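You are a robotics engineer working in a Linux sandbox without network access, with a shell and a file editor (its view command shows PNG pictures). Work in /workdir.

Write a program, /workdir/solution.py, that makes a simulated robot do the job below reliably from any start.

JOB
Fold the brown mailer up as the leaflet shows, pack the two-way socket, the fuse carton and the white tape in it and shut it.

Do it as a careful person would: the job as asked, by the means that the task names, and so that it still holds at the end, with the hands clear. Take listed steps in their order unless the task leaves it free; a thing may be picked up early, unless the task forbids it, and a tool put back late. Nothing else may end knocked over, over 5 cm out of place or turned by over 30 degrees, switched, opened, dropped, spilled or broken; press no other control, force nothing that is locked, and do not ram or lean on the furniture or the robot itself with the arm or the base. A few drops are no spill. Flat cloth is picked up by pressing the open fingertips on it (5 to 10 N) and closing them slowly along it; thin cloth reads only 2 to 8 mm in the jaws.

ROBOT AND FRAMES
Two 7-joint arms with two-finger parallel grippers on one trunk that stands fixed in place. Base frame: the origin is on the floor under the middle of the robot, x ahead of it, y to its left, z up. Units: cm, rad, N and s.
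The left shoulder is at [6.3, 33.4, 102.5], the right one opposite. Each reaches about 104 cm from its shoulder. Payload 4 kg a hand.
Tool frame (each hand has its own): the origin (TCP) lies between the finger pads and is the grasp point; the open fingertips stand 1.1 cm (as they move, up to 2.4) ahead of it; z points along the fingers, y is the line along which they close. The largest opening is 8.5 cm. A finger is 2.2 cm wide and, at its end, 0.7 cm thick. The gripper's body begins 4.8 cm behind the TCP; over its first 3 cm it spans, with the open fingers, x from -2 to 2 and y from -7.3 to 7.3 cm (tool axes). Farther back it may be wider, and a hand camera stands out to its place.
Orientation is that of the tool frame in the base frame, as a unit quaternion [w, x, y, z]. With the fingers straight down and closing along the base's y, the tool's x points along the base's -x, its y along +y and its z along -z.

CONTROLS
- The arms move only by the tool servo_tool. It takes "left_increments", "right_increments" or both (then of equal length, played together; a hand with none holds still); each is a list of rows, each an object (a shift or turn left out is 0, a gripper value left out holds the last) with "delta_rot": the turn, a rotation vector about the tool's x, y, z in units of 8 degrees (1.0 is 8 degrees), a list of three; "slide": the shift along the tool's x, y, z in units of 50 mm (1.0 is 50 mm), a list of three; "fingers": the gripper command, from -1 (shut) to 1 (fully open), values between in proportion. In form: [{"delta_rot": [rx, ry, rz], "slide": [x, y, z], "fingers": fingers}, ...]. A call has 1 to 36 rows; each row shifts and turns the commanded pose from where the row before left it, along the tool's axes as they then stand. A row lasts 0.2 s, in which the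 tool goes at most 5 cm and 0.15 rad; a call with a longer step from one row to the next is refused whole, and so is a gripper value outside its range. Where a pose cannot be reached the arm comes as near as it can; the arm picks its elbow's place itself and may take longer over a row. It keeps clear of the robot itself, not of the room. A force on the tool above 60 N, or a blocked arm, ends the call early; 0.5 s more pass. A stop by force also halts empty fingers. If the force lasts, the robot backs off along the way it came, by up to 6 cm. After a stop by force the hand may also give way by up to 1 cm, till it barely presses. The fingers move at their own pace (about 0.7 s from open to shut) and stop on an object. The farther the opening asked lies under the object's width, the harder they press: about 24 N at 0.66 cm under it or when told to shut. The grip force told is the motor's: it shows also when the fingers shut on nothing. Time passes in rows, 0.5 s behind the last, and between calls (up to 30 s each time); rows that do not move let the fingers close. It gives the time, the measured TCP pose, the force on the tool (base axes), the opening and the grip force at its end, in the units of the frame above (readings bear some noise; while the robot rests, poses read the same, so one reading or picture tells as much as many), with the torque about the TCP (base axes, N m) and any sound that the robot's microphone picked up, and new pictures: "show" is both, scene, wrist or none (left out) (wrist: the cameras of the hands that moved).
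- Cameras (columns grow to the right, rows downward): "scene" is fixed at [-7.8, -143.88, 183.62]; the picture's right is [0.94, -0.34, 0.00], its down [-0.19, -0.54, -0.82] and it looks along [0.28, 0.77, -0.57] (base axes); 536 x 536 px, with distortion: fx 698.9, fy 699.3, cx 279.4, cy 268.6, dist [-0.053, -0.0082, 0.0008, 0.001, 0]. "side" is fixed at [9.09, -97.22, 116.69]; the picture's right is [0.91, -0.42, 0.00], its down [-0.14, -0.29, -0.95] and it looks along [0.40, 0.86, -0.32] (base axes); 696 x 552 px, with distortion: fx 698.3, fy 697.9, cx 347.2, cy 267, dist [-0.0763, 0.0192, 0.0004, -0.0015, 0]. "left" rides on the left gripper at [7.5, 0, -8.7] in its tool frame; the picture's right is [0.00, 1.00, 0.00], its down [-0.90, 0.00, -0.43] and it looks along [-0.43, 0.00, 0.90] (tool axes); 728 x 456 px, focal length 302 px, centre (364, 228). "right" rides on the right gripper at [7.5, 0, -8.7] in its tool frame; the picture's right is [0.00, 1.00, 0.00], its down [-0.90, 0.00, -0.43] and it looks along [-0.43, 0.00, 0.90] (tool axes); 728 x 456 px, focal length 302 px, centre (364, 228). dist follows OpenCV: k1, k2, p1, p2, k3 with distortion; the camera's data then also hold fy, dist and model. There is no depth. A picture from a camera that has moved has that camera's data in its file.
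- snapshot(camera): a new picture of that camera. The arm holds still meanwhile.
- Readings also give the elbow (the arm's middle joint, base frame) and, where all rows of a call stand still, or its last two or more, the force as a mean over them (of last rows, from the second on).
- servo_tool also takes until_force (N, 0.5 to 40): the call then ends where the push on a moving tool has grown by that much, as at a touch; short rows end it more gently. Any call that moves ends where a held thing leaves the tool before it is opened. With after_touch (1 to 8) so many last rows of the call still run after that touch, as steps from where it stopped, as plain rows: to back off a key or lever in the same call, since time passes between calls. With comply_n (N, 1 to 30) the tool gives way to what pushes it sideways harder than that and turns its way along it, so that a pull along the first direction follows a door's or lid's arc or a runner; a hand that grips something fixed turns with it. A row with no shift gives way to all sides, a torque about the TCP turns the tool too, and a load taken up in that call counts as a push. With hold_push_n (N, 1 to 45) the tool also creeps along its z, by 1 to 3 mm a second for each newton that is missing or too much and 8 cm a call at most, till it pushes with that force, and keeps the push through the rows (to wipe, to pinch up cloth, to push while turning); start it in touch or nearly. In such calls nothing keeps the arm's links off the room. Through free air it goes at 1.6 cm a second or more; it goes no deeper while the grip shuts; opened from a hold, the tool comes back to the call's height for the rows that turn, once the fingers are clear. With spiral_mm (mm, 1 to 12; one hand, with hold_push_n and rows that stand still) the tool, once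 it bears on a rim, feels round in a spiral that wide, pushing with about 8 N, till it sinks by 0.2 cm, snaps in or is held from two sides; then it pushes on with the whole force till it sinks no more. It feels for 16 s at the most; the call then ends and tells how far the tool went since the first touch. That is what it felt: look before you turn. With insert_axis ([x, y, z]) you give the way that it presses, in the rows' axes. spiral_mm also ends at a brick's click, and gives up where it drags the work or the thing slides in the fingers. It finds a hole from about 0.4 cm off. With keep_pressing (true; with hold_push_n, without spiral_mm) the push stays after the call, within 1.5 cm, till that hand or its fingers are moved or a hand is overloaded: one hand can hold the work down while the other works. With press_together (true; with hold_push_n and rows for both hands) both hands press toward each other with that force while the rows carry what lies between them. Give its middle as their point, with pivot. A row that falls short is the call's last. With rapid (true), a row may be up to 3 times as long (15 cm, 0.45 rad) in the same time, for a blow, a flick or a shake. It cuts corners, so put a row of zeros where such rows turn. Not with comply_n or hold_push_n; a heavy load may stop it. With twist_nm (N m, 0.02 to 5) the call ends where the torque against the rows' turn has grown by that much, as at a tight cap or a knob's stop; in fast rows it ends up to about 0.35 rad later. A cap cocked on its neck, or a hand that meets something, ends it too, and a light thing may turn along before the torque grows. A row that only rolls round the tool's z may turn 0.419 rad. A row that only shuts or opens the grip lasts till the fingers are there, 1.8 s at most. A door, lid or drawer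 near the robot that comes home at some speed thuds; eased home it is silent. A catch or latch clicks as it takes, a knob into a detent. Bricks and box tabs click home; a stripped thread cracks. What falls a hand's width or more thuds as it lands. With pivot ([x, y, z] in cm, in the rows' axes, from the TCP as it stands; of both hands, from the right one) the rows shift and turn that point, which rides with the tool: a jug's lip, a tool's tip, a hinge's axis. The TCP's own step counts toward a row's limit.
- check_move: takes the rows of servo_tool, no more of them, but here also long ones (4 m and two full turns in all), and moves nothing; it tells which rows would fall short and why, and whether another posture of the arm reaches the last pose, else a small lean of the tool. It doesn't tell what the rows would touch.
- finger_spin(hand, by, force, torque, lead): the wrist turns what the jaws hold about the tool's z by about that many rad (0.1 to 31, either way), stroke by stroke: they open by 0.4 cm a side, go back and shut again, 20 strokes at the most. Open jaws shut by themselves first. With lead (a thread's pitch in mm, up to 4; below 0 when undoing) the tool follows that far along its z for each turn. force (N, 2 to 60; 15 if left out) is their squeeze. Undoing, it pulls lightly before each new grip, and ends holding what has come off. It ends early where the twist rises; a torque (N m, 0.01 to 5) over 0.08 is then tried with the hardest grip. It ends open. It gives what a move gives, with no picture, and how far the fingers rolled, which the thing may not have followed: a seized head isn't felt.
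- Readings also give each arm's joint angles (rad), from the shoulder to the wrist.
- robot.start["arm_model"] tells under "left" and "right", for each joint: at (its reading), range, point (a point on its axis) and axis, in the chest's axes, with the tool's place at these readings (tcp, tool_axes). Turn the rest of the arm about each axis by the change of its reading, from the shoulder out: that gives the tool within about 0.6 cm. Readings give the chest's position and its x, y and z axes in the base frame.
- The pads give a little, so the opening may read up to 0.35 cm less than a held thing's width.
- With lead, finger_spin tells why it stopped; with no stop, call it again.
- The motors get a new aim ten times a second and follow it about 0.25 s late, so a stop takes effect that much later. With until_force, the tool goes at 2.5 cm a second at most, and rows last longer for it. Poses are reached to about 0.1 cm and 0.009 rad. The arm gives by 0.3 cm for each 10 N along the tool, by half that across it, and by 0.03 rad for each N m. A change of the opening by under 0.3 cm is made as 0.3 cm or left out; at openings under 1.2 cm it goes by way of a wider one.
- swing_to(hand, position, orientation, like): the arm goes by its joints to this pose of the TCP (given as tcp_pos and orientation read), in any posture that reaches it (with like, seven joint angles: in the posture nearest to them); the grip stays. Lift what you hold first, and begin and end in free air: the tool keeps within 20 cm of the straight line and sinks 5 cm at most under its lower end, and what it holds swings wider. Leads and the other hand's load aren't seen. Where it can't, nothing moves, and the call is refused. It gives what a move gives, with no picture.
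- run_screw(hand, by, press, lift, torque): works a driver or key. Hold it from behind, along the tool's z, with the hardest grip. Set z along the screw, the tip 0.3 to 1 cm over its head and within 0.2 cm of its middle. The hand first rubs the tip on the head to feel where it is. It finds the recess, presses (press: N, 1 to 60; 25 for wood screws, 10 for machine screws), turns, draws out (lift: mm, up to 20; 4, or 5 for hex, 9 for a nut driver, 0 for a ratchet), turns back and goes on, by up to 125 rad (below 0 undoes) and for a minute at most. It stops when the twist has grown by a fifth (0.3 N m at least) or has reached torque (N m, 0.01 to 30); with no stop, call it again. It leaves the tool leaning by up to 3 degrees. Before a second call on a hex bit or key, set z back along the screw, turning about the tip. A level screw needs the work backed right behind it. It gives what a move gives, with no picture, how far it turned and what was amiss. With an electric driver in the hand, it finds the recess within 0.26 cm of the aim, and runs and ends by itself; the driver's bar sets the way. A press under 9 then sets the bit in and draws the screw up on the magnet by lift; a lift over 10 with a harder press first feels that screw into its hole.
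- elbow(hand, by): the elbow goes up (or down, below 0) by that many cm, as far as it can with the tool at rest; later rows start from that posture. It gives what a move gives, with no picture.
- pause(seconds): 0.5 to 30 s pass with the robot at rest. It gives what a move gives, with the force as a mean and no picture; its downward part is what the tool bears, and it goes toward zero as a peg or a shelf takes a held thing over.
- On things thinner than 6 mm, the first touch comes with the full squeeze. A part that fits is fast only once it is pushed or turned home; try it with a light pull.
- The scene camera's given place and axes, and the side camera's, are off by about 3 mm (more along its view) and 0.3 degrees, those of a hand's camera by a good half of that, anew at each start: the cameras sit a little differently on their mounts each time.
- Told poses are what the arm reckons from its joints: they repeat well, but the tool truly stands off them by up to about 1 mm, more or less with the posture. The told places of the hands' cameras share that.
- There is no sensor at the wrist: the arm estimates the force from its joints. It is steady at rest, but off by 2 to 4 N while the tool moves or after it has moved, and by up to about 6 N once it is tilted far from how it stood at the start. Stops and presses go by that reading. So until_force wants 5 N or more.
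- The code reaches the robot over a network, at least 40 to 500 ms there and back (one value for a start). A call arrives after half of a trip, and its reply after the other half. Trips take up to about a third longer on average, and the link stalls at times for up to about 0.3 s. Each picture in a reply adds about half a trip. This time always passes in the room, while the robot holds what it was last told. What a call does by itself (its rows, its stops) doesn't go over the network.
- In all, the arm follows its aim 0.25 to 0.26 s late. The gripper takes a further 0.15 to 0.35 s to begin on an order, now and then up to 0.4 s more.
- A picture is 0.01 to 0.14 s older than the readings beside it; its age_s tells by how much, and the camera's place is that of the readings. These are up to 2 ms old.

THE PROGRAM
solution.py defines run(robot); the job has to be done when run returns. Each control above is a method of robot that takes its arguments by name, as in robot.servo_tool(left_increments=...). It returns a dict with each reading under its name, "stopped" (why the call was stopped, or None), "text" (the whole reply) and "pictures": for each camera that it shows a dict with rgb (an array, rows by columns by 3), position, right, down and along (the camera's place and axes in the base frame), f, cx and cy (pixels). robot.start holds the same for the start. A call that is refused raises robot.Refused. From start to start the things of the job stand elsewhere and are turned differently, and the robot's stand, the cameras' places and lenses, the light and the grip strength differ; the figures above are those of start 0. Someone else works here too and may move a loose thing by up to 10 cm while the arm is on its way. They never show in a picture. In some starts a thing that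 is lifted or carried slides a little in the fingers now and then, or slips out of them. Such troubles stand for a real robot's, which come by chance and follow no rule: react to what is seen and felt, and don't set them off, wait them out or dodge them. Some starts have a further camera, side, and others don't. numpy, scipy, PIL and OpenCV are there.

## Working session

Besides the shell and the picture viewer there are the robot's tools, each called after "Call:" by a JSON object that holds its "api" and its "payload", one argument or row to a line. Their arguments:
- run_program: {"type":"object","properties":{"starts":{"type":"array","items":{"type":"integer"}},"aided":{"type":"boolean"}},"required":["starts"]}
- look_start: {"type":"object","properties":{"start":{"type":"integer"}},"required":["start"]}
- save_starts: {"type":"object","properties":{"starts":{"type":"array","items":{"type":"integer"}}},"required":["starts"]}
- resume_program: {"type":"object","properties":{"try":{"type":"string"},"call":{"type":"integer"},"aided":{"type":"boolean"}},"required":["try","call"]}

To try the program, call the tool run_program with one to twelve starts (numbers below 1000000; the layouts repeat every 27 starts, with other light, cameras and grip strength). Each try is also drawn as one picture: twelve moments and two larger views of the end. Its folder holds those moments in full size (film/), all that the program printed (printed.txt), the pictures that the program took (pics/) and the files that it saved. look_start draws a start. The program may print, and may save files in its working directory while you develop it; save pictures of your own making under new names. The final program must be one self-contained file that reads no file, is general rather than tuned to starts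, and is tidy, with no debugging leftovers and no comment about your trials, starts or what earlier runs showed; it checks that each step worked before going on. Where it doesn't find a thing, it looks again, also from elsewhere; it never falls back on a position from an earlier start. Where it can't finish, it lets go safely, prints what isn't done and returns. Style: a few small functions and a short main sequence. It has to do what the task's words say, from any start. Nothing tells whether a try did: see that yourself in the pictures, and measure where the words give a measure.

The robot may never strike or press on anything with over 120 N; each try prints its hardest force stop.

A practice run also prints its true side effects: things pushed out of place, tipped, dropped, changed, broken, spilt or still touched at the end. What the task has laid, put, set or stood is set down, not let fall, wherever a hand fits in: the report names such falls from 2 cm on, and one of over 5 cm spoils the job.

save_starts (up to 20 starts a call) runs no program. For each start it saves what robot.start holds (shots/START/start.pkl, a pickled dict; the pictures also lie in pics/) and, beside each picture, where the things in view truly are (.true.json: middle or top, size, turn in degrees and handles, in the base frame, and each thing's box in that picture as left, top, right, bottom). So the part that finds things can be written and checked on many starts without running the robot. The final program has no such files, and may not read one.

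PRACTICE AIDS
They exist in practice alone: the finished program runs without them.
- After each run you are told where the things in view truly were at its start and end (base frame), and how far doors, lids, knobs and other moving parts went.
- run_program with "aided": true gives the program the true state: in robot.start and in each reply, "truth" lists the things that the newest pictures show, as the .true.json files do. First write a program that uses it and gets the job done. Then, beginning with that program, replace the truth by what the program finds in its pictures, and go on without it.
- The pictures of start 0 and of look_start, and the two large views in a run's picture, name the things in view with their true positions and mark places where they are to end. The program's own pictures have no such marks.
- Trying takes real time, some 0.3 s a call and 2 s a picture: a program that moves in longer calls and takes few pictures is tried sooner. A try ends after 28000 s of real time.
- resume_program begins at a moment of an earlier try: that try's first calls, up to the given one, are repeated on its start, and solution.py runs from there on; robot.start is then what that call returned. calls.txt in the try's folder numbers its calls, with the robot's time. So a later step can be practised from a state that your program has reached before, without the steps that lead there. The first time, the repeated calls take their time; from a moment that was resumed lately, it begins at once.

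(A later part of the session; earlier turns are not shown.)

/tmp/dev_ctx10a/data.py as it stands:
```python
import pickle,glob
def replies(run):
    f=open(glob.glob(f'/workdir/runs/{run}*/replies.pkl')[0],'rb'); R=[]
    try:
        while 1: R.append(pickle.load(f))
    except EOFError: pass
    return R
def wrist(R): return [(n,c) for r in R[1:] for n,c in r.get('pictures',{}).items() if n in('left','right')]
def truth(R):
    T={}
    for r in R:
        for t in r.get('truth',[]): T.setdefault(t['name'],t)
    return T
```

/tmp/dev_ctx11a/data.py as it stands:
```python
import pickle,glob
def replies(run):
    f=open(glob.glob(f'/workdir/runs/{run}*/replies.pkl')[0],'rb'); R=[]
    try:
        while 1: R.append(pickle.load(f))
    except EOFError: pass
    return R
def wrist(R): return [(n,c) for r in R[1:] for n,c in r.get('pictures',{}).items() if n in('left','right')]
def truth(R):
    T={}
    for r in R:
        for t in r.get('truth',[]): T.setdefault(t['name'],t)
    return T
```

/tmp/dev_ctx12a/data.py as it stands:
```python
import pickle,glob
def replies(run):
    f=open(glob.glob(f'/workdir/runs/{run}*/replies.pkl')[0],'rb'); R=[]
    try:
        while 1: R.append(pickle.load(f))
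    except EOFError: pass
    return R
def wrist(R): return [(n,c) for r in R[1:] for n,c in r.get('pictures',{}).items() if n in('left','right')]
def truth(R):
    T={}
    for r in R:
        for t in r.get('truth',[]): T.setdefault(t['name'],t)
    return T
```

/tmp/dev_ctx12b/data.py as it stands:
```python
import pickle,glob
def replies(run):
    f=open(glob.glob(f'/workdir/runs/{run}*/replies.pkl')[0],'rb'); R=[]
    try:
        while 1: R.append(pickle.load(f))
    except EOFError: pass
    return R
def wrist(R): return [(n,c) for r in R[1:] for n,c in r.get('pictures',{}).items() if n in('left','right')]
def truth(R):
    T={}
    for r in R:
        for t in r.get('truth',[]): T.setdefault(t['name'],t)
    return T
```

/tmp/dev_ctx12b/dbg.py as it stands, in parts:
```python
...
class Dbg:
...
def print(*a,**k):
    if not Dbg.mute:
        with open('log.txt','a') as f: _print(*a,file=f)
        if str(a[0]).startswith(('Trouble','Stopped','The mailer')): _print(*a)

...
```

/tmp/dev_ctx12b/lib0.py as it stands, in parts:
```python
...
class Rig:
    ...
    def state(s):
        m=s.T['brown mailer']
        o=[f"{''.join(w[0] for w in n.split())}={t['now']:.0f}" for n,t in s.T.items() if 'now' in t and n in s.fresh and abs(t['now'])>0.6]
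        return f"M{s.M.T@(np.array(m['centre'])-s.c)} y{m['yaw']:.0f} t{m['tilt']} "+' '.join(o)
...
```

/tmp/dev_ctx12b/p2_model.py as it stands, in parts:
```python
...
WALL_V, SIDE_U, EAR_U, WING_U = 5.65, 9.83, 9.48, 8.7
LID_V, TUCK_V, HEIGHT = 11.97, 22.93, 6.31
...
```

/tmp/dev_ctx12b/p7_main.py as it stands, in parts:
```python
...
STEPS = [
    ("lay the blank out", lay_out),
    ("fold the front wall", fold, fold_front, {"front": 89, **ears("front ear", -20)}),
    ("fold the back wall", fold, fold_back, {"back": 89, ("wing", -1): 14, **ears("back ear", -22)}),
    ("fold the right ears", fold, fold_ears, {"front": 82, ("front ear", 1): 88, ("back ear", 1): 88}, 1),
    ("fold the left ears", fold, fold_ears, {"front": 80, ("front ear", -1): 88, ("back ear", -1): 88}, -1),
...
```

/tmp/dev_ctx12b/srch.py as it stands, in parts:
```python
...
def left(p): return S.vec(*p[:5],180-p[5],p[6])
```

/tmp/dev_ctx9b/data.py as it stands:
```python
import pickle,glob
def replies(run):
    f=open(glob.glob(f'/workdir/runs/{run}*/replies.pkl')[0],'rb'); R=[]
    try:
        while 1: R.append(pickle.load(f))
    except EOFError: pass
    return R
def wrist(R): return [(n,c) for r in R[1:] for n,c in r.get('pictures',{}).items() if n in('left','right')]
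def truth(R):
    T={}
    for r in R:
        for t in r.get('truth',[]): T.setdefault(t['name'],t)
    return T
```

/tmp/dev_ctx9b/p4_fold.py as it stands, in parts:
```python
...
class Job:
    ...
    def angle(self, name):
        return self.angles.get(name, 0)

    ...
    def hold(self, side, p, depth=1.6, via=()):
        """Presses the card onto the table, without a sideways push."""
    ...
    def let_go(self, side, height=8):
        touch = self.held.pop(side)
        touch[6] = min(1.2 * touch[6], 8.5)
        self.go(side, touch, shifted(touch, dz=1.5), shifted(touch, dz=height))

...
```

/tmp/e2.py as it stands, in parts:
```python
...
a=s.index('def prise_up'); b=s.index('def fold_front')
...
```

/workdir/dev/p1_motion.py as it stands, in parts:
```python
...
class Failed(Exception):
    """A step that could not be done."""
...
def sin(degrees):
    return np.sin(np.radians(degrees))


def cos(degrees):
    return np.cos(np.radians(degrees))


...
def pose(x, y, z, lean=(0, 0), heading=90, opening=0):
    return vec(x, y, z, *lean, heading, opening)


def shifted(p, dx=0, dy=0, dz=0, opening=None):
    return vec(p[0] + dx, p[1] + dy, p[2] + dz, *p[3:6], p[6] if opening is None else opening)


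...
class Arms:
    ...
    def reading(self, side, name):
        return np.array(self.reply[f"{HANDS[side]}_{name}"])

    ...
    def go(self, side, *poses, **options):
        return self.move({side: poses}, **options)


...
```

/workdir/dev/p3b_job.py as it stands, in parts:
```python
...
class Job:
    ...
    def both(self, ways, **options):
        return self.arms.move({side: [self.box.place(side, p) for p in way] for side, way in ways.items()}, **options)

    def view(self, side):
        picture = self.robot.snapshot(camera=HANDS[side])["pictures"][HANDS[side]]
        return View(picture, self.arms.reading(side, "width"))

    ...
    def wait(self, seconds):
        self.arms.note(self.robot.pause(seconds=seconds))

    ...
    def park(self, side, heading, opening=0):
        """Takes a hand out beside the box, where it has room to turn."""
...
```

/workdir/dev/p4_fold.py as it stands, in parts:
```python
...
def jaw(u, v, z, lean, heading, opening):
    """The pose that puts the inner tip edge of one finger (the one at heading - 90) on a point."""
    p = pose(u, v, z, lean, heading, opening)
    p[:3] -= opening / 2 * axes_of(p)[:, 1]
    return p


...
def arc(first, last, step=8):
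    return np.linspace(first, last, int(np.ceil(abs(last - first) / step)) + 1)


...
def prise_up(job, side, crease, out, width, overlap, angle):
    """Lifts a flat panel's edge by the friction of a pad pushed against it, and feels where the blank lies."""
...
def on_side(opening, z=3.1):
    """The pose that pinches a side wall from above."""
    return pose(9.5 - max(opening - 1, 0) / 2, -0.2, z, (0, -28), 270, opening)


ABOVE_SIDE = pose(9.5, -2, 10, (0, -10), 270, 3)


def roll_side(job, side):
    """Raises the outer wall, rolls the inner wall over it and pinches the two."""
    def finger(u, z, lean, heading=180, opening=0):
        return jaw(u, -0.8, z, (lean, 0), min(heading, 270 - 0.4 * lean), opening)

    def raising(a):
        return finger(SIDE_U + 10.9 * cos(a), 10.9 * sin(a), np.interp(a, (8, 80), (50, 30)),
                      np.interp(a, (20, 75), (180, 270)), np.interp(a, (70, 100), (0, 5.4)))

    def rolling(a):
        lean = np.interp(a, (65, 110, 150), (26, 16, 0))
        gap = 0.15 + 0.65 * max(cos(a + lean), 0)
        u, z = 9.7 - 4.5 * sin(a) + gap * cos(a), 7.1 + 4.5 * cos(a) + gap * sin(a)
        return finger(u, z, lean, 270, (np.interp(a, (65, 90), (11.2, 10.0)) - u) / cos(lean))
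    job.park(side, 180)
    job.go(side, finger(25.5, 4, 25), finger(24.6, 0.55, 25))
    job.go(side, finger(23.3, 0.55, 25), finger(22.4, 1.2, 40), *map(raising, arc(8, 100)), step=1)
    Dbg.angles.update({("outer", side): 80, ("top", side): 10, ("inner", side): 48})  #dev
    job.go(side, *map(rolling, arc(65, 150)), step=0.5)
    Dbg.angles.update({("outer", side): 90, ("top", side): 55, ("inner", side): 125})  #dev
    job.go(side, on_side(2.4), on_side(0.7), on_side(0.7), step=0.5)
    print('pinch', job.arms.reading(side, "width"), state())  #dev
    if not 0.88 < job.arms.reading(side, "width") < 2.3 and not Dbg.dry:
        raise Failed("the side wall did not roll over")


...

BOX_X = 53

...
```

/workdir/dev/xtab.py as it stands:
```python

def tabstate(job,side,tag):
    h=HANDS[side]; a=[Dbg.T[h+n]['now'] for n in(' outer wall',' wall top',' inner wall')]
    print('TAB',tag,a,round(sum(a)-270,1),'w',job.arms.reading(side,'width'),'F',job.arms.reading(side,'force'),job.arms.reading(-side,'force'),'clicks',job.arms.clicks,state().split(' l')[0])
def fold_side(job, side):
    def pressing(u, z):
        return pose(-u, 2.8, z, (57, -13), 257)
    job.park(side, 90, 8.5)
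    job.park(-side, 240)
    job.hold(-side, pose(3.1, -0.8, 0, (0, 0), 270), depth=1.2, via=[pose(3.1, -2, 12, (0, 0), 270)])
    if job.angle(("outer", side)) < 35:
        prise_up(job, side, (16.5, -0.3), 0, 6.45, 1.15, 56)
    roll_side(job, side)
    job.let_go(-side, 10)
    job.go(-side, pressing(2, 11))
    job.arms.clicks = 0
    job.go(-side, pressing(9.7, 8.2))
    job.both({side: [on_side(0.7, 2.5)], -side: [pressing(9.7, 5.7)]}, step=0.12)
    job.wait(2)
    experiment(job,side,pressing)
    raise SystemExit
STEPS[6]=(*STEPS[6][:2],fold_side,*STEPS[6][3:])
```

```bash
cd /workdir; cat > dev/xa.py <<'E'
def experiment(job,side,pressing):
    tabstate(job,side,'pressed')
    job.go(side,*[on_side(0,2.5)]*5); tabstate(job,side,'hard')
    job.go(-side,pressing(9.7,5.2),step=0.12); tabstate(job,side,'deeper')
    job.go(-side,pressing(9.7,8.2)); tabstate(job,side,'off')
    job.go(side,on_side(0.7,3.3),step=0.3); tabstate(job,side,'raised')
    job.both({side: [on_side(0.7, 2.5)], -side: [pressing(9.7, 5.7)]}, step=0.12); job.wait(2); tabstate(job,side,'again')
E
cat dev/xtab.py dev/xa.py > dev/xx.py; R="'084_start1093',271" dev/all xx.py; cat dev/mk
```

```text
#!/bin/bash
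# usage: [R="'017_start1',12"] mk files...
cd /workdir/dev; cat "$@" > ../solution.py
cat >> ../solution.py <<F

RESUME=(${R})
_run=run
def run(robot):
    robot=Replay(robot); note(robot.start)
    try: _run(robot)
    except SystemExit: pass
F
python3 -m py_compile ../solution.py
```

Call:
{"api": "resume_program", "payload": {
  "try": "runs/084_start1093",
  "call": 271,
  "aided": true
}}

```text
start 1093: the program ran to its end; ended at 802 s after 6 calls; force stops 0; side effects: order box right side is still touched; order box right roll is still touched; order box right inner is still touched; picture: runs/086_start1093/film.png
truly, at the start (base frame, cm): brown mailer middle [53.1, -6.7, 72.2], turned -88.0 degrees; two-way socket middle [58.7, -30.3, 73.3], turned 30.0 degrees; brown mailer inside top [53.5, -6.7, 72.3], turned -88.0 degrees; fuse carton middle [80.9, -22.6, 72.9], turned -116.0 degrees; white tape middle [66.5, 26.7, 72.9], turned -165.0 degrees; brown mailer right inner wall middle [53.8, -26.6, 72.2], turned to -0.0 degrees (shut 90.0, open 0.0); brown mailer left inner wall middle [52.5, 13.2, 72.2], turned to -0.0 degrees (shut 90.0, open 0.0); brown mailer left wall top middle [52.6, 9.7, 72.2], turned to -0.0 degrees (shut 90.0, open 0.0); brown mailer right wall top middle [53.7, -23.2, 72.2], turned to -0.0 degrees (shut 90.0, open 0.0); brown mailer left outer wall middle [52.7, 6.2, 72.2], turned to -0.0 degrees (shut 90.0, open 0.0); brown mailer right outer wall middle [53.6, -19.7, 72.2], turned to 0.0 degrees (shut 90.0, open 0.0); brown mailer left front ear middle [44.1, 5.0, 72.2], turned to -0.0 degrees (shut 90.0, open 0.0); brown mailer right front ear middle [44.9, -19.0, 72.2], turned to -0.0 degrees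 (shut 90.0, open 0.0); brown mailer left back ear middle [61.4, 5.5, 72.1], turned to 0.0 degrees (shut 90.0, open 0.0); brown mailer right back ear middle [62.2, -18.4, 72.1], turned to 0.0 degrees (shut 90.0, open 0.0); brown mailer left lid wing middle [70.2, 4.9, 72.1], turned to 0.0 degrees (shut 90.0, open 0.0)
truly, at the end (base frame, cm): brown mailer middle [44.5, 0.1, 72.2], turned -89.0 degrees; two-way socket middle [63.3, -32.8, 73.0], turned 29.0 degrees; brown mailer inside top [44.9, 0.1, 72.3], turned -89.0 degrees; fuse carton middle [72.0, -26.0, 72.9], turned -117.0 degrees; white tape middle [66.4, 37.2, 72.9], turned -165.0 degrees; brown mailer right inner wall middle [44.6, -9.1, 75.6], turned to 110.5 degrees (shut 90.0, open 0.0); brown mailer right outer wall middle [44.7, -9.8, 75.3], turned to 90.0 degrees (shut 90.0, open 0.0); brown mailer right wall top middle [44.6, -9.5, 78.6], turned to 69.5 degrees (shut 90.0, open 0.0); brown mailer right front ear middle [41.6, -9.5, 75.1], turned to 89.6 degrees (shut 90.0, open 0.0); brown mailer right lid wing middle [52.1, -10.9, 83.8], turned to 0.1 degrees (shut 90.0, open 0.0); brown mailer back wall middle [50.3, 0.1, 75.3], turned to 87.5 degrees (shut 90.0, open 0.0); brown mailer lid middle [51.9, 0.1, 83.8], turned to -12.9 degrees (shut 90.0, open 0.0); brown mailer front wall middle [39.0, 0.0, 75.3], turned to 91.3 degrees (shut 90.0, open 0.0); brown mailer tuck flap middle [54.1, 0.1, 91.8], turned to 0.1 degrees (shut 90.0, open 0.0); brown mailer left back ear middle [47.7, 9.8, 75.3], turned to 85.0 degrees (shut 90.0, open 0.0); brown mailer left front ear middle [41.4, 9.6, 75.2], turned to 87.9 degrees (shut 90.0, open 0.0)
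truly, parts that move: brown mailer right inner wall turns from 90 (shut) to 0 (open) degrees: -0 at the start, -0 to 112.1 on the way, 110.5 at the end; brown mailer left inner wall turns from 90 (shut) to 0 (open) degrees: -0 at the start, -0 to -0 on the way, -0 at the end; brown mailer left wall top turns from 90 (shut) to 0 (open) degrees: -0 at the start, -0 to -0 on the way, -0 at the end; brown mailer right wall top turns from 90 (shut) to 0 (open) degrees: -0 at the start, -0 to 69.9 on the way, 69.5 at the end; brown mailer left outer wall turns from 90 (shut) to 0 (open) degrees: -0 at the start, -0 to -0 on the way, -0 at the end; brown mailer right outer wall turns from 90 (shut) to 0 (open) degrees: 0 at the start, 0 to 90.1 on the way, 90 at the end; brown mailer left front ear turns from 90 (shut) to 0 (open) degrees: -0 at the start, -0 to 88 on the way, 87.9 at the end; brown mailer right front ear turns from 90 (shut) to 0 (open) degrees: -0 at the start, -0 to 89.6 on the way, 89.6 at the end
```

```bash
cd /workdir; grep TAB runs/086_start1093/log.txt; python3 - <<'E'
import sys; sys.path.insert(0,'dev')
from data import *
R=replies('084_start1093')
for i in range(266,276):
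    T={t['name'].replace('brown mailer ',''):t for t in R[i].get('truth',[])}
    print(i,[T[n]['now'] for n in('right outer wall','right wall top','right inner wall') if n in T])
R=replies('084_start1094')
for i in range(243,256):
    T={t['name'].replace('brown mailer ',''):t for t in R[i].get('truth',[])}
    print(i,[T[n]['now'] for n in('right outer wall','right wall top','right inner wall') if n in T])
E
python3 dev/tabs.py 08 | tail -50
```

```text
TAB hard [90.0, 69.7, 110.4] 0.1 w 0.95 F [ 0.1 -4.2  9.1] [ 2.3  6.3 19.6] clicks 0 M(-0.2,0.1) y-1 bw=88 fw=91
TAB deeper [90.0, 69.9, 110.2] 0.1 w 0.95 F [ 0.4 -4.5  8.9] [ 1.   7.7 27.4] clicks 0 M(-0.2,0.2) y-1 tilt1 bw=88 fw=91
TAB off [90.0, 69.5, 110.5] 0.0 w 0.93 F [ 0.  -3.1  8.2] [ 3.1  0.2 -1.5] clicks 0 M(-0.3,0.1) y0 bw=88 fw=91
TAB raised [90.1, 67.9, 112.1] 0.1 w 0.95 F [ 1.8 -0.9  0.2] [ 2.5  0.6 -1.2] clicks 0 M(-0.3,0.1) y0 tilt1 bw=88 fw=91
TAB again [90.0, 69.5, 110.5] 0.0 w 0.93 F [ 4.  -4.2  5.5] [ 0.4  3.6 22.1] clicks 0 M(-0.3,0.0) y0 bw=88 fw=91
266 [90.5, 34.3, 131.6]
267 [90.5, 51.3, 124.4]
268 [90.4, 56.5, 121.7]
269 [90.4, 58.1, 120.9]
270 [90.0, 68.3, 111.7]
271 [90.0, 69.3, 110.7]
272 [90.0, 69.0, 111.0]
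273 [90.0, 68.6, 111.4]
274 [90.0, 69.0, 111.0]
275 [90.0, 69.6, 110.4]
243 [90.5, 38.3, 129.9]
244 [90.5, 51.4, 124.5]
245 [90.4, 57.5, 121.3]
246 [90.4, 59.1, 120.4]
247 [89.7, 80.4, 99.9]
248 [89.7, 80.5, 99.9]
249 [90.0, 80.5, 99.9]
250 [90.0, 80.5, 99.9]
251 [89.9, 80.5, 99.9]
252 [89.6, 79.3, 99.9]
253 [89.6, 79.3, 99.9]
254 [90.4, 92.2, 88.1]
255 [90.4, 92.9, 87.5]
080 1080 r 90.4/59.7/+0.0 w0.91 g10 -> 89.8/81.4/+0.2 w0.97 g11 Fz20 11 [(6, 2)]
080 1080 l 90.4/60.0/+0.0 w0.91 g7 -> 89.7/82.2/+0.0 w0.97 g8 Fz24 7 [(6, 2)]
080 1083 r 90.4/59.3/+0.0 w0.92 g17 -> 90.0/80.1/+0.4 w0.97 g19 Fz18 12 [(7, 2)]
080 1083 l 90.4/59.8/+0.0 w0.92 g12 -> 90.0/81.8/+0.4 w0.97 g13 Fz22 11 [(6, 2)]
080 1088 r 90.4/59.0/-0.2 w0.93 g7 -> 89.7/80.5/+0.0 w0.96 g7 Fz19 7 [(6, 2)]
080 1088 l 90.4/58.6/-0.5 w0.93 g7 -> 90.0/80.2/+0.3 w0.96 g7 Fz18 5 [(6, 2)]
080 135 r 90.4/59.3/+0.0 w0.93 g11 -> 89.7/80.6/+0.0 w0.96 g13 Fz15 13 [(7, 2)]
080 135 l 90.4/59.6/-0.1 w0.93 g13 -> 90.0/80.7/+0.4 w0.96 g14 Fz23 9 [(6, 2)]
084 1092 r 90.4/59.1/-0.2 w0.92 g7 -> 89.7/80.8/+0.1 w0.95 g8 Fz19 9 [(6, 2)]
084 1092 l 90.4/59.6/-0.1 w0.92 g8 -> 89.7/80.8/+0.1 w0.95 g8 Fz21 8 [(6, 2)]
084 1093 r 90.4/58.1/-0.6 w0.95 g8 -> 90.0/69.3/+0.0 w0.95 g8 Fz20 10 []
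084 1094 r 90.4/59.1/-0.1 w0.91 g9 -> 89.7/80.5/+0.1 w0.95 g10 Fz23 10 [(6, 2)]
084 1094 l 90.4/59.0/-0.1 w0.91 g9 -> 89.7/80.6/+0.0 w0.95 g10 Fz20 9 [(6, 2)]
084 1095 r 90.4/59.8/+0.0 w0.93 g7 -> 89.7/80.2/+0.0 w0.96 g8 Fz20 11 [(6, 2)]
084 1095 l 90.4/59.7/+0.0 w0.93 g7 -> 89.8/80.3/+0.1 w0.96 g8 Fz19 9 [(6, 2)]
084 1096 r 90.4/59.4/-0.1 w0.92 g12 -> 89.7/80.4/+0.1 w0.97 g13 Fz19 10 [(6, 2)]
084 1096 l 90.4/59.9/+0.0 w0.92 g12 -> 90.0/80.3/+0.3 w0.97 g13 Fz18 12 [(6, 2)]
084 1098 r 90.4/58.0/-0.7 w0.96 g7 -> 89.7/81.4/+0.0 w0.96 g8 Fz21 10 [(6, 2)]
084 1098 l 90.4/56.5/-1.4 w0.99 g9 -> 89.8/82.9/+0.2 w0.96 g8 Fz22 11 [(6, 2)]
084 1099 r 90.4/57.3/-1.0 w0.94 g7 -> 89.7/80.8/+0.0 w0.94 g7 Fz18 9 [(6, 2)]
084 1099 l 90.4/56.2/-1.7 w1.01 g7 -> 89.7/80.5/+0.0 w0.94 g6 Fz19 6 [(6, 2)]
084 1100 r 90.4/55.4/-2.1 w1.05 g8 -> 89.7/80.5/+0.0 w0.96 g6 Fz20 6 [(6, 2)]
084 1100 l 90.4/56.2/-1.7 w0.99 g6 -> 89.7/80.6/+0.0 w0.96 g6 Fz22 6 [(6, 2)]
084 1101 r 90.4/57.5/-0.9 w0.96 g8 -> 89.7/81.1/+0.0 w0.96 g8 Fz18 8 [(6, 2)]
084 1101 l 90.4/58.2/-0.6 w0.91 g8 -> 89.7/80.4/+0.1 w0.96 g9 Fz20 8 [(6, 2)]
084 1102 r 90.4/59.9/+0.0 w0.91 g9 -> 89.7/80.8/+0.0 w0.96 g11 Fz21 10 [(6, 2)]
084 1102 l 90.4/59.6/-0.1 w0.91 g9 -> 89.7/80.3/+0.0 w0.96 g10 Fz20 11 [(6, 2)]
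084 1103 r 90.4/59.6/+0.0 w0.92 g10 -> 89.7/80.4/+0.1 w0.97 g12 Fz19 9 [(6, 2)]
084 1103 l 90.4/59.4/-0.1 w0.92 g10 -> 89.8/80.3/+0.2 w0.97 g10 Fz21 7 [(6, 2)]
084 1104 r 90.4/58.8/-0.2 w0.91 g9 -> 89.7/80.7/+0.1 w0.96 g10 Fz22 9 [(6, 2)]
084 1104 l 90.4/59.0/-0.1 w0.91 g8 -> 89.9/80.6/+0.3 w0.96 g10 Fz19 10 [(6, 2)]
085 1093 r 90.4/58.1/-0.6 w0.95 g8 -> 90.0/69.3/+0.0 w0.95 g8 Fz20 10 []
086 1093 r 90.4/58.1/-0.6 w0.95 g8 -> 90.0/69.3/+0.0 w0.95 g8 Fz20 10 []
```

```bash
cd /workdir; cat > dev/xa.py <<'E'
def experiment(job,side,pressing):
    tabstate(job,side,'pressed')
    job.go(-side,pressing(9.7,8.2),pressing(2,11),pose(3,-2,12,(20,0),255))
    job.park(-side,0)
    job.go(-side,pose(12,0,12,(20,0),0),pose(4,0,9,(35,0),0))
    job.view(-side); tabstate(job,side,'look')
    job.go(-side,pose(0,0,6,(30,0),0))
    job.view(-side); tabstate(job,side,'look')
E
cat dev/xtab.py dev/xa.py > dev/xx.py; R="'084_start1093',271" dev/all xx.py
```

```text
(no output)
```

Call:
{"api": "resume_program", "payload": {
  "try": "runs/084_start1093",
  "call": 271,
  "aided": true
}}

```text
start 1093: the program ran to its end; ended at 804 s after 7 calls; force stops 0; side effects: order box right side is still touched; order box right inner is still touched; picture: runs/087_start1093/film.png
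truly, at the start (base frame, cm): brown mailer middle [53.1, -6.7, 72.2], turned -88.0 degrees; two-way socket middle [58.7, -30.3, 73.3], turned 30.0 degrees; brown mailer inside top [53.5, -6.7, 72.3], turned -88.0 degrees; fuse carton middle [80.9, -22.6, 72.9], turned -116.0 degrees; white tape middle [66.5, 26.7, 72.9], turned -165.0 degrees; brown mailer right inner wall middle [53.8, -26.6, 72.2], turned to -0.0 degrees (shut 90.0, open 0.0); brown mailer left inner wall middle [52.5, 13.2, 72.2], turned to -0.0 degrees (shut 90.0, open 0.0); brown mailer left wall top middle [52.6, 9.7, 72.2], turned to -0.0 degrees (shut 90.0, open 0.0); brown mailer right wall top middle [53.7, -23.2, 72.2], turned to -0.0 degrees (shut 90.0, open 0.0); brown mailer left outer wall middle [52.7, 6.2, 72.2], turned to -0.0 degrees (shut 90.0, open 0.0); brown mailer right outer wall middle [53.6, -19.7, 72.2], turned to 0.0 degrees (shut 90.0, open 0.0); brown mailer left front ear middle [44.1, 5.0, 72.2], turned to -0.0 degrees (shut 90.0, open 0.0); brown mailer right front ear middle [44.9, -19.0, 72.2], turned to -0.0 degrees (shut 90.0, open 0.0); brown mailer left back ear middle [61.4, 5.5, 72.1], turned to 0.0 degrees (shut 90.0, open 0.0); brown mailer right back ear middle [62.2, -18.4, 72.1], turned to 0.0 degrees (shut 90.0, open 0.0); brown mailer left lid wing middle [70.2, 4.9, 72.1], turned to 0.0 degrees (shut 90.0, open 0.0)
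truly, at the end (base frame, cm): brown mailer middle [44.6, 0.1, 72.1], turned -89.0 degrees; two-way socket middle [63.3, -32.8, 73.0], turned 29.0 degrees; brown mailer inside top [45.0, 0.1, 72.3], turned -89.0 degrees; fuse carton middle [72.0, -26.0, 72.9], turned -117.0 degrees; white tape middle [66.4, 37.2, 72.9], turned -165.0 degrees; brown mailer right inner wall middle [44.7, -9.1, 75.6], turned to 112.6 degrees (shut 90.0, open 0.0); brown mailer right outer wall middle [44.7, -9.7, 75.3], turned to 90.1 degrees (shut 90.0, open 0.0); brown mailer right wall top middle [44.7, -9.4, 78.6], turned to 67.3 degrees (shut 90.0, open 0.0); brown mailer right front ear middle [41.6, -9.4, 75.1], turned to 89.6 degrees (shut 90.0, open 0.0); brown mailer right back ear middle [48.0, -9.4, 75.3], turned to 89.6 degrees (shut 90.0, open 0.0); brown mailer front wall middle [39.0, 0.0, 75.3], turned to 91.3 degrees (shut 90.0, open 0.0); brown mailer back wall middle [50.4, 0.2, 75.3], turned to 87.5 degrees (shut 90.0, open 0.0); brown mailer lid middle [52.0, 0.2, 83.7], turned to -12.8 degrees (shut 90.0, open 0.0); brown mailer left front ear middle [41.4, 9.6, 75.1], turned to 87.9 degrees (shut 90.0, open 0.0); brown mailer left back ear middle [47.8, 9.8, 75.3], turned to 85.0 degrees (shut 90.0, open 0.0); brown mailer right lid wing middle [52.1, -10.8, 83.8], turned to 0.1 degrees (shut 90.0, open 0.0)
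truly, parts that move: brown mailer right inner wall turns from 90 (shut) to 0 (open) degrees: -0 at the start, -0 to 112.6 on the way, 112.6 at the end; brown mailer left inner wall turns from 90 (shut) to 0 (open) degrees: -0 at the start, -0 to -0 on the way, -0 at the end; brown mailer left wall top turns from 90 (shut) to 0 (open) degrees: -0 at the start, -0 to -0 on the way, -0 at the end; brown mailer right wall top turns from 90 (shut) to 0 (open) degrees: -0 at the start, -0 to 69.3 on the way, 67.3 at the end; brown mailer left outer wall turns from 90 (shut) to 0 (open) degrees: -0 at the start, -0 to -0 on the way, -0 at the end; brown mailer right outer wall turns from 90 (shut) to 0 (open) degrees: 0 at the start, 0 to 90.1 on the way, 90.1 at the end; brown mailer left front ear turns from 90 (shut) to 0 (open) degrees: -0 at the start, -0 to 88 on the way, 87.9 at the end; brown mailer right front ear turns from 90 (shut) to 0 (open) degrees: -0 at the start, -0 to 89.6 on the way, 89.6 at the end
```

```bash
cd /workdir; grep TAB runs/087_start1093/log.txt; ls runs/087_start1093/pics; python3 - <<'E'
import cv2,glob,numpy as np
f=sorted(glob.glob('runs/087_start1093/pics/*left.png'))[-1]
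im=cv2.imread(f); print(f,im.shape)
cv2.imwrite('/tmp/a.png',cv2.resize(im,None,fx=1.5,fy=1.5,interpolation=cv2.INTER_CUBIC))
E
```

```text
TAB look [90.1, 67.4, 112.5] 0.0 w 0.93 F [ 0.9 -2.   7.7] [1.5 1.6 0.7] clicks 0 M(-0.3,0.1) y0 fw=91
TAB look [90.1, 67.3, 112.6] 0.0 w 0.93 F [ 1.3 -1.9  7. ] [ 1.9 -0.3 -0.5] clicks 0 M(-0.3,0.1) y0 bw=88 fw=91
324_left.json
324_left.png
326_left.json
326_left.png
runs/087_start1093/pics/326_left.png (456, 728, 3)
```

View /tmp/a.png

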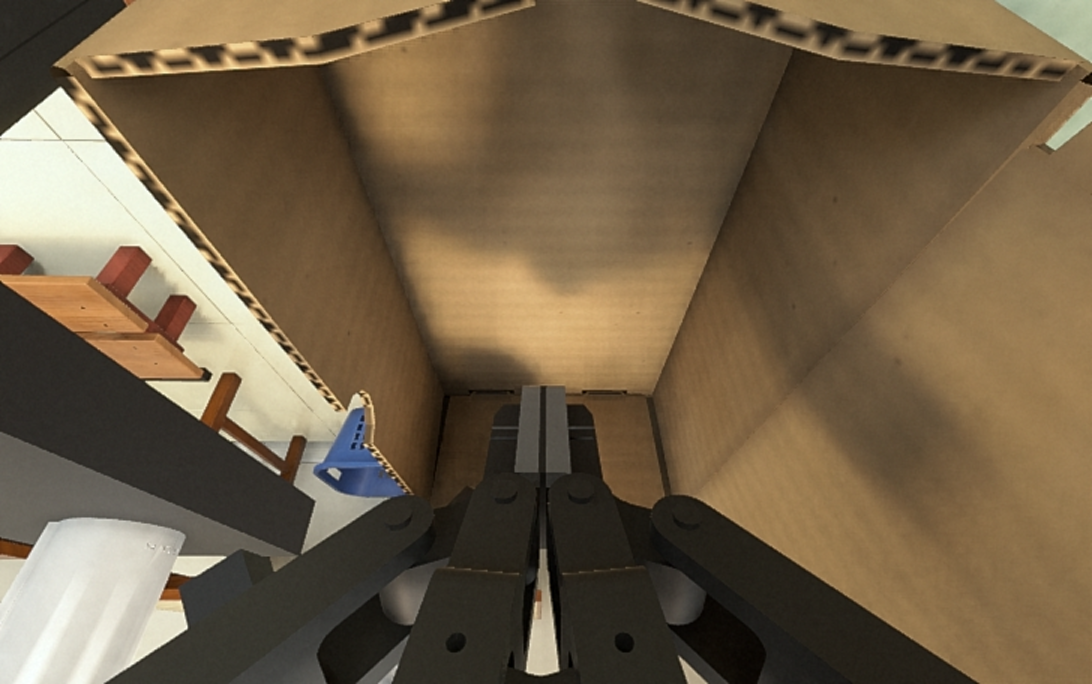

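```bash
cd /workdir; python3 - <<'E'
import cv2,glob,numpy as np
im=cv2.imread('runs/087_start1093/pics/326_left.png')[240:300,280:450]
im=np.clip((im/255.)**0.6*255,0,255).astype('uint8')
cv2.imwrite('/tmp/a.png',cv2.resize(im,None,fx=6,fy=6,interpolation=cv2.INTER_CUBIC))
E
```

```text
(no output)
```

View /tmp/a.png

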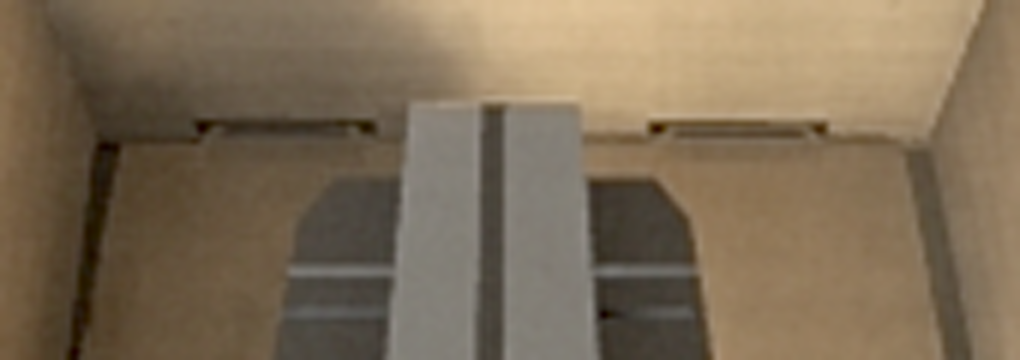

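```bash
cd /workdir; cat > dev/xa.py <<'E'
def experiment(job,side,pressing):
    tabstate(job,side,'pressed')
    job.go(-side,pressing(9.7,8.2),pressing(8,9))
    job.go(side,on_side(0.7),step=0.3); tabstate(job,side,'up')
    job.go(side,*[on_side(2.2)]*3,step=0.5); tabstate(job,side,'open')
    job.go(side,on_side(0.7),on_side(0.7),step=0.5); tabstate(job,side,'repinch')
    job.go(-side,pressing(9.7,8.2)); tabstate(job,side,'ready')
    for k in np.linspace(0,1,9)[1:]:
        job.both({side: [on_side(0.7, 3.1-0.6*k)], -side: [pressing(9.7, 8.2-2.5*k)]}, step=0.12); tabstate(job,side,f'again {k:.2f}')
E
cat dev/xtab.py dev/xa.py > dev/xx.py; R="'084_start1093',271" dev/all xx.py
```

```text
(no output)
```

Call:
{"api": "resume_program", "payload": {
  "try": "runs/084_start1093",
  "call": 271,
  "aided": true
}}

```text
start 1093: the program ran to its end; ended at 806 s after 13 calls; force stops 0; side effects: order box right side is still touched; order box right roll is still touched; order box right inner is still touched; picture: runs/088_start1093/film.png
truly, at the start (base frame, cm): brown mailer middle [53.1, -6.7, 72.2], turned -88.0 degrees; two-way socket middle [58.7, -30.3, 73.3], turned 30.0 degrees; brown mailer inside top [53.5, -6.7, 72.3], turned -88.0 degrees; fuse carton middle [80.9, -22.6, 72.9], turned -116.0 degrees; white tape middle [66.5, 26.7, 72.9], turned -165.0 degrees; brown mailer right inner wall middle [53.8, -26.6, 72.2], turned to -0.0 degrees (shut 90.0, open 0.0); brown mailer left inner wall middle [52.5, 13.2, 72.2], turned to -0.0 degrees (shut 90.0, open 0.0); brown mailer left wall top middle [52.6, 9.7, 72.2], turned to -0.0 degrees (shut 90.0, open 0.0); brown mailer right wall top middle [53.7, -23.2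, 72.2], turned to -0.0 degrees (shut 90.0, open 0.0); brown mailer left outer wall middle [52.7, 6.2, 72.2], turned to -0.0 degrees (shut 90.0, open 0.0); brown mailer right outer wall middle [53.6, -19.7, 72.2], turned to 0.0 degrees (shut 90.0, open 0.0); brown mailer left front ear middle [44.1, 5.0, 72.2], turned to -0.0 degrees (shut 90.0, open 0.0); brown mailer right front ear middle [44.9, -19.0, 72.2], turned to -0.0 degrees (shut 90.0, open 0.0); brown mailer left back ear middle [61.4, 5.5, 72.1], turned to 0.0 degrees (shut 90.0, open 0.0); brown mailer right back ear middle [62.2, -18.4, 72.1], turned to 0.0 degrees (shut 90.0, open 0.0); brown mailer left lid wing middle [70.2, 4.9, 72.1], turned to 0.0 degrees (shut 90.0, open 0.0)
truly, at the end (base frame, cm): brown mailer middle [44.6, 0.1, 72.2], turned -89.0 degrees; two-way socket middle [63.3, -32.8, 73.0], turned 29.0 degrees; brown mailer inside top [45.0, 0.1, 72.4], turned -89.0 degrees; fuse carton middle [72.0, -26.0, 72.9], turned -117.0 degrees; white tape middle [66.4, 37.2, 72.9], turned -165.0 degrees; brown mailer right inner wall middle [44.7, -9.1, 75.6], turned to 111.3 degrees (shut 90.0, open 0.0); brown mailer right wall top middle [44.7, -9.4, 78.6], turned to 68.7 degrees (shut 90.0, open 0.0); brown mailer right outer wall middle [44.7, -9.7, 75.3], turned to 90.0 degrees (shut 90.0, open 0.0); brown mailer right front ear middle [41.6, -9.5, 75.1], turned to 89.6 degrees (shut 90.0, open 0.0); brown mailer right lid wing middle [52.2, -10.9, 83.8], turned to 0.1 degrees (shut 90.0, open 0.0); brown mailer back wall middle [50.4, 0.2, 75.4], turned to 87.2 degrees (shut 90.0, open 0.0); brown mailer lid middle [52.0, 0.1, 83.8], turned to -12.8 degrees (shut 90.0, open 0.0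); brown mailer front wall middle [39.0, 0.0, 75.4], turned to 91.3 degrees (shut 90.0, open 0.0); brown mailer tuck flap middle [54.2, 0.1, 91.8], turned to 0.1 degrees (shut 90.0, open 0.0); brown mailer left back ear middle [47.8, 9.8, 75.5], turned to 85.0 degrees (shut 90.0, open 0.0); brown mailer left front ear middle [41.4, 9.6, 75.3], turned to 87.9 degrees (shut 90.0, open 0.0)
truly, parts that move: brown mailer right inner wall turns from 90 (shut) to 0 (open) degrees: -0 at the start, -0 to 120.9 on the way, 111.3 at the end; brown mailer left inner wall turns from 90 (shut) to 0 (open) degrees: -0 at the start, -0 to -0 on the way, -0 at the end; brown mailer left wall top turns from 90 (shut) to 0 (open) degrees: -0 at the start, -0 to -0 on the way, -0 at the end; brown mailer right wall top turns from 90 (shut) to 0 (open) degrees: -0 at the start, -0 to 69.3 on the way, 68.7 at the end; brown mailer left outer wall turns from 90 (shut) to 0 (open) degrees: -0 at the start, -0 to -0 on the way, -0 at the end; brown mailer right outer wall turns from 90 (shut) to 0 (open) degrees: 0 at the start, 0 to 90.4 on the way, 90 at the end; brown mailer left front ear turns from 90 (shut) to 0 (open) degrees: -0 at the start, -0 to 88 on the way, 87.9 at the end; brown mailer right front ear turns from 90 (shut) to 0 (open) degrees: -0 at the start, -0 to 90 on the way, 89.6 at the end
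```

```bash
cd /workdir; grep TAB runs/088_start1093/log.txt
```

```text
TAB up [90.1, 67.9, 112.0] 0.0 w 0.93 F [ 2. -2.  0.] [ 3.6  1.9 -0.9] clicks 0 M(-0.3,0.1) y0 tilt1 bw=88 fw=91
TAB open [89.0, 54.0, 108.1] -18.9 w 2.25 F [ 3.2 -1.7  0.1] [ 3.7  1.9 -1. ] clicks 0 M(-0.3,0.1) y0 bw=87 fw=91
TAB repinch [90.4, 58.5, 120.9] -0.2 w 0.93 F [ 2.7 -1.4 -0.3] [ 3.5  1.9 -1. ] clicks 0 M(-0.3,0.0) y0 bw=87 fw=91
TAB ready [90.4, 59.6, 119.9] -0.1 w 0.93 F [ 2.6 -1.2 -0.1] [2.8 1.6 1.2] clicks 0 M(-0.3,0.0) y0 bw=87 fw=91
TAB again 0.12 [90.4, 60.0, 119.6] 0.0 w 0.93 F [ 2.9 -1.3  2.3] [3.1 2.1 2.1] clicks 0 M(-0.3,0.1) y0 bw=87 fw=91
TAB again 0.25 [90.4, 60.2, 119.4] 0.0 w 0.93 F [ 3.4 -1.1  2.9] [3.1 1.4 0.7] clicks 0 M(-0.3,0.1) y0 bw=87 fw=91
TAB again 0.38 [90.4, 60.3, 119.3] 0.0 w 0.93 F [ 2.6 -1.6  5.3] [2.6 0.5 1. ] clicks 0 M(-0.3,0.1) y0 bw=87 fw=91
TAB again 0.50 [90.4, 60.6, 119.0] 0.0 w 0.93 F [ 2.7 -1.7  5.1] [2.7 1.6 4.3] clicks 0 M(-0.3,0.1) y0 bw=87 fw=91
TAB again 0.62 [90.4, 61.3, 118.4] 0.1 w 0.93 F [ 2.5 -2.1  6.9] [2.1 2.3 9.4] clicks 0 M(-0.3,0.1) y0 bw=87 fw=91
TAB again 0.75 [90.1, 67.0, 112.9] 0.0 w 0.93 F [ 2.4 -2.2  8.2] [ 1.1  3.1 13.7] clicks 0 M(-0.3,0.1) y0 bw=87 fw=91
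TAB again 0.88 [90.1, 67.8, 112.2] 0.1 w 0.93 F [ 2.6 -2.5  7.9] [ 0.5  4.1 17.2] clicks 0 M(-0.3,0.1) y0 tilt1 bw=87 fw=91
TAB again 1.00 [90.0, 68.6, 111.4] 0.0 w 0.93 F [ 2.4 -2.4  9. ] [ 0.7  3.9 21.5] clicks 0 M(-0.3,0.1) y0 tilt1 bw=87 fw=91
```

```bash
cd /workdir; cat > dev/xa.py <<'E'
def experiment(job,side,pressing):
    tabstate(job,side,'pressed')
    job.go(-side,pressing(9.7,8.2),pressing(9.35,8.2))
    for z in (6.5,6.1,5.7,5.4,5.1,4.8,4.5,4.2):
        job.go(-side,pressing(9.35,z), step=0.12); tabstate(job,side,f'deep {z:.2f}')
        if job.arms.clicks: break
E
cat dev/xtab.py dev/xa.py > dev/xx.py; R="'084_start1093',271" dev/all xx.py
```

```text
(no output)
```

Call:
{"api": "resume_program", "payload": {
  "try": "runs/084_start1093",
  "call": 271,
  "aided": true
}}

```text
start 1093: the program ran to its end; ended at 800 s after 8 calls; force stops 0; side effects: order box right side is still touched; order box right roll is still touched; order box right inner is still touched; picture: runs/089_start1093/film.png
truly, at the start (base frame, cm): brown mailer middle [53.1, -6.7, 72.2], turned -88.0 degrees; two-way socket middle [58.7, -30.3, 73.3], turned 30.0 degrees; brown mailer inside top [53.5, -6.7, 72.3], turned -88.0 degrees; fuse carton middle [80.9, -22.6, 72.9], turned -116.0 degrees; white tape middle [66.5, 26.7, 72.9], turned -165.0 degrees; brown mailer right inner wall middle [53.8, -26.6, 72.2], turned to -0.0 degrees (shut 90.0, open 0.0); brown mailer left inner wall middle [52.5, 13.2, 72.2], turned to -0.0 degrees (shut 90.0, open 0.0); brown mailer left wall top middle [52.6, 9.7, 72.2], turned to -0.0 degrees (shut 90.0, open 0.0); brown mailer right wall top middle [53.7, -23.2, 72.2], turned to -0.0 degrees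 (shut 90.0, open 0.0); brown mailer left outer wall middle [52.7, 6.2, 72.2], turned to -0.0 degrees (shut 90.0, open 0.0); brown mailer right outer wall middle [53.6, -19.7, 72.2], turned to 0.0 degrees (shut 90.0, open 0.0); brown mailer left front ear middle [44.1, 5.0, 72.2], turned to -0.0 degrees (shut 90.0, open 0.0); brown mailer right front ear middle [44.9, -19.0, 72.2], turned to -0.0 degrees (shut 90.0, open 0.0); brown mailer left back ear middle [61.4, 5.5, 72.1], turned to 0.0 degrees (shut 90.0, open 0.0); brown mailer right back ear middle [62.2, -18.4, 72.1], turned to 0.0 degrees (shut 90.0, open 0.0); brown mailer left lid wing middle [70.2, 4.9, 72.1], turned to 0.0 degrees (shut 90.0, open 0.0)
truly, at the end (base frame, cm): brown mailer middle [44.7, 0.0, 72.4], turned -90.0 degrees; two-way socket middle [63.3, -32.8, 73.0], turned 29.0 degrees; brown mailer inside top [45.1, 0.0, 72.5], turned -90.0 degrees; fuse carton middle [72.0, -26.0, 72.9], turned -117.0 degrees; white tape middle [66.4, 37.2, 72.9], turned -165.0 degrees; brown mailer right outer wall middle [44.8, -9.9, 75.3], turned to 89.6 degrees (shut 90.0, open 0.0); brown mailer right inner wall middle [44.7, -9.2, 75.3], turned to 85.5 degrees (shut 90.0, open 0.0); brown mailer right wall top middle [44.8, -9.6, 78.4], turned to 94.9 degrees (shut 90.0, open 0.0); brown mailer right front ear middle [41.7, -9.6, 75.1], turned to 89.5 degrees (shut 90.0, open 0.0); brown mailer right lid wing middle [52.1, -11.2, 83.7], turned to 0.1 degrees (shut 90.0, open 0.0); brown mailer back wall middle [50.5, 0.0, 75.5], turned to 87.9 degrees (shut 90.0, open 0.0); brown mailer lid middle [52.0, -0.2, 84.0], turned to -12.8 degrees (shut 90.0, open 0.0); brown mailer front wall middle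 [39.1, -0.1, 75.5], turned to 91.2 degrees (shut 90.0, open 0.0); brown mailer tuck flap middle [54.1, -0.4, 91.9], turned to 0.1 degrees (shut 90.0, open 0.0); brown mailer left back ear middle [47.9, 9.7, 75.7], turned to 85.0 degrees (shut 90.0, open 0.0); brown mailer left front ear middle [41.6, 9.5, 75.5], turned to 87.9 degrees (shut 90.0, open 0.0)
truly, parts that move: brown mailer right inner wall turns from 90 (shut) to 0 (open) degrees: -0 at the start, -0 to 111.9 on the way, 85.5 at the end; brown mailer left inner wall turns from 90 (shut) to 0 (open) degrees: -0 at the start, -0 to -0 on the way, -0 at the end; brown mailer left wall top turns from 90 (shut) to 0 (open) degrees: -0 at the start, -0 to -0 on the way, -0 at the end; brown mailer right wall top turns from 90 (shut) to 0 (open) degrees: -0 at the start, -0 to 94.9 on the way, 94.9 at the end; brown mailer left outer wall turns from 90 (shut) to 0 (open) degrees: -0 at the start, -0 to -0 on the way, -0 at the end; brown mailer right outer wall turns from 90 (shut) to 0 (open) degrees: 0 at the start, 0 to 90 on the way, 89.6 at the end; brown mailer left front ear turns from 90 (shut) to 0 (open) degrees: -0 at the start, -0 to 88 on the way, 87.9 at the end; brown mailer right front ear turns from 90 (shut) to 0 (open) degrees: -0 at the start, -0 to 89.6 on the way, 89.5 at the end
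```

```bash
cd /workdir; grep TAB runs/089_start1093/log.txt
```

```text
TAB deep 6.50 [90.0, 68.1, 111.9] 0.0 w 0.95 F [ 1.4 -3.2  8.5] [2.7 3.1 8. ] clicks 0 M(-0.3,0.1) y0 bw=88 fw=91
TAB deep 6.10 [90.0, 68.5, 111.5] 0.0 w 0.95 F [ 1.5 -3.7  8.3] [ 1.6  4.9 14.9] clicks 0 M(-0.3,0.1) y-1 tilt1 bw=88 fw=91
TAB deep 5.70 [90.0, 69.3, 110.7] 0.0 w 0.95 F [ 1.8 -4.1  7.9] [ 0.8  5.8 21.4] clicks 0 M(-0.3,0.1) y-1 tilt1 bw=88 fw=91
TAB deep 5.40 [90.0, 69.8, 110.2] 0.0 w 0.95 F [ 1.9 -4.5  7.7] [ 0.3  6.7 24.9] clicks 0 M(-0.2,0.2) y-1 tilt1 bw=88 fw=91
TAB deep 5.10 [89.9, 70.3, 109.7] -0.1 w 0.95 F [ 2.2 -4.5  7.5] [ 0.6  6.8 29.6] clicks 0 M(-0.2,0.2) y-1 tilt1 bw=88 fw=91
TAB deep 4.80 [89.9, 70.8, 109.2] -0.1 w 0.95 F [ 2.3 -4.9  7.2] [-0.1  8.4 34.7] clicks 0 M(-0.2,0.2) y-1 tilt1 bw=88 fw=91
TAB deep 4.50 [89.6, 94.9, 85.5] 0.0 w 1.0 F [ 3.1 -4.3  2.9] [-1.5  9.1 36. ] clicks 2 M(-0.2,0.2) y-1 tilt1 bw=88 fw=91
```

```bash
cd /workdir; cp -r dev /tmp/dev_ctx13a; python3 - <<'E'
p='dev/p4_fold.py'; s=open(p).read()
a=s.index('def roll_side'); b=s.index('BOX_X = 53')
new='''def side_finger(u, z, lean, heading=180, opening=0):
    return jaw(u, -0.8, z, (lean, 0), min(heading, 270 - 0.4 * lean), opening)


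def rolling(a):
    """The pose that has one finger outside the outer wall and the other on the inner wall, at this angle."""
    lean = np.interp(a, (65, 110, 150), (26, 16, 0))
    gap = 0.15 + 0.65 * max(cos(a + lean), 0)
    u, z = 9.7 - 4.5 * sin(a) + gap * cos(a), 7.1 + 4.5 * cos(a) + gap * sin(a)
    return side_finger(u, z, lean, 270, (np.interp(a, (65, 90), (11.2, 10.0)) - u) / cos(lean))


def roll_side(job, side):
    """Raises the outer wall, rolls the inner wall over it and pinches the two."""
    def raising(a):
        return side_finger(SIDE_U + 10.9 * cos(a), 10.9 * sin(a), np.interp(a, (8, 80), (50, 30)),
                           np.interp(a, (20, 75), (180, 270)), np.interp(a, (70, 100), (0, 5.4)))
    job.park(side, 180)
    job.go(side, side_finger(25.5, 4, 25), side_finger(24.6, 0.55, 25))
    job.go(side, side_finger(23.3, 0.55, 25), side_finger(22.4, 1.2, 40), *map(raising, arc(8, 100)), step=1)
    Dbg.angles.update({("outer", side): 80, ("top", side): 10, ("inner", side): 48})  #dev
    job.go(side, *map(rolling, arc(65, 150)), step=0.5)
    Dbg.angles.update({("outer", side): 90, ("top", side): 55, ("inner", side): 125})  #dev
    job.go(side, on_side(2.4), on_side(0.7), on_side(0.7), step=0.5)
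    print('pinch', job.arms.reading(side, "width"), state())  #dev
    if not 0.88 < job.arms.reading(side, "width") < 2.3 and not Dbg.dry:
        raise Failed("the side wall did not roll over")


def press_tabs(job, side):
    """The other hand presses on the pinched wall, harder each time. True once its tabs click into the base."""
    def pressing(u, z):
        return pose(-u, 2.8, z, (57, -13), 257)
    job.go(-side, pressing(2, 11))
    job.arms.clicks = 0
    for u, z in PRESSES:
        job.go(-side, pressing(u, 8.2))
        job.both({side: [on_side(0.7, 2.5)], -side: [pressing(u, z)]}, step=0.12)
        job.wait(2)
        print('tabs', z, job.arms.clicks, job.arms.reading(-side, "force"), state())  #dev
        Dbg.angles.update({("top", side): 90, ("inner", side): 90})  #dev
        job.go(-side, pressing(u, 8.2))
        if job.arms.clicks:
            break
    job.go(-side, pressing(2, 11), pose(3, -2, 12, (20, 0), 255))
    return job.arms.clicks > 0


def press_top(job, side):
    job.hold(side, pose(9.25, -0.5, HEIGHT, (0, 0), 270), depth=1.3)
    job.wait(5)
    print('pressed', state())  #dev
    job.let_go(side, 5)


def fold_side(job, side):
    """One hand rolls a side wall up, the other holds the base down and then presses the tabs home."""
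    def hold_down():
        job.hold(-side, pose(3.1, -0.8, 0, (0, 0), 270), depth=1.2, via=[pose(3.1, -2, 12, (0, 0), 270)])
    job.park(side, 90, 8.5)
    job.park(-side, 240)
    hold_down()
    if job.angle(("outer", side)) < 35:
        prise_up(job, side, (16.5, -0.3), 0, 6.45, 1.15, 56)
    Dbg.angles.update({("top", side): 2, ("inner", side): 26})  #dev
    roll_side(job, side)
    job.let_go(-side, 10)
    if not press_tabs(job, side) and not Dbg.dry:
        hold_down()
        job.go(side, on_side(0.7), on_side(2.4), *map(rolling, arc(150, 65)), shifted(rolling(65), dz=5), step=0.5)
        raise Failed("the tabs did not click")
    job.park(-side, None)
    job.go(side, on_side(0.7), shifted(on_side(1), opening=3), shifted(on_side(1), opening=3), ABOVE_SIDE)
    press_top(job, side)


'''
s=s[:a]+new+s[b:]
s=s.replace('''ABOVE_SIDE = pose(9.5, -2, 10, (0, -10), 270, 3)
''','''ABOVE_SIDE = pose(9.5, -2, 10, (0, -10), 270, 3)
PRESSES = (9.7, 5.7), (9.35, 5.0), (9.35, 4.4), (9.35, 3.9)
''')
open(p,'w').write(s)
E
cat > dev/xx.py <<'E'
_pt=press_tabs
ALLP=PRESSES
def press_tabs(job,side):
    global PRESSES
    PRESSES=ALLP if getattr(Dbg,'once',0) else ALLP[:1]
    Dbg.once=1
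    return _pt(job,side)
STEPS[8]=('stop',lambda job:exit())
E
R="'084_start1093',271" dev/all xx.py
```

```text
(no output)
```

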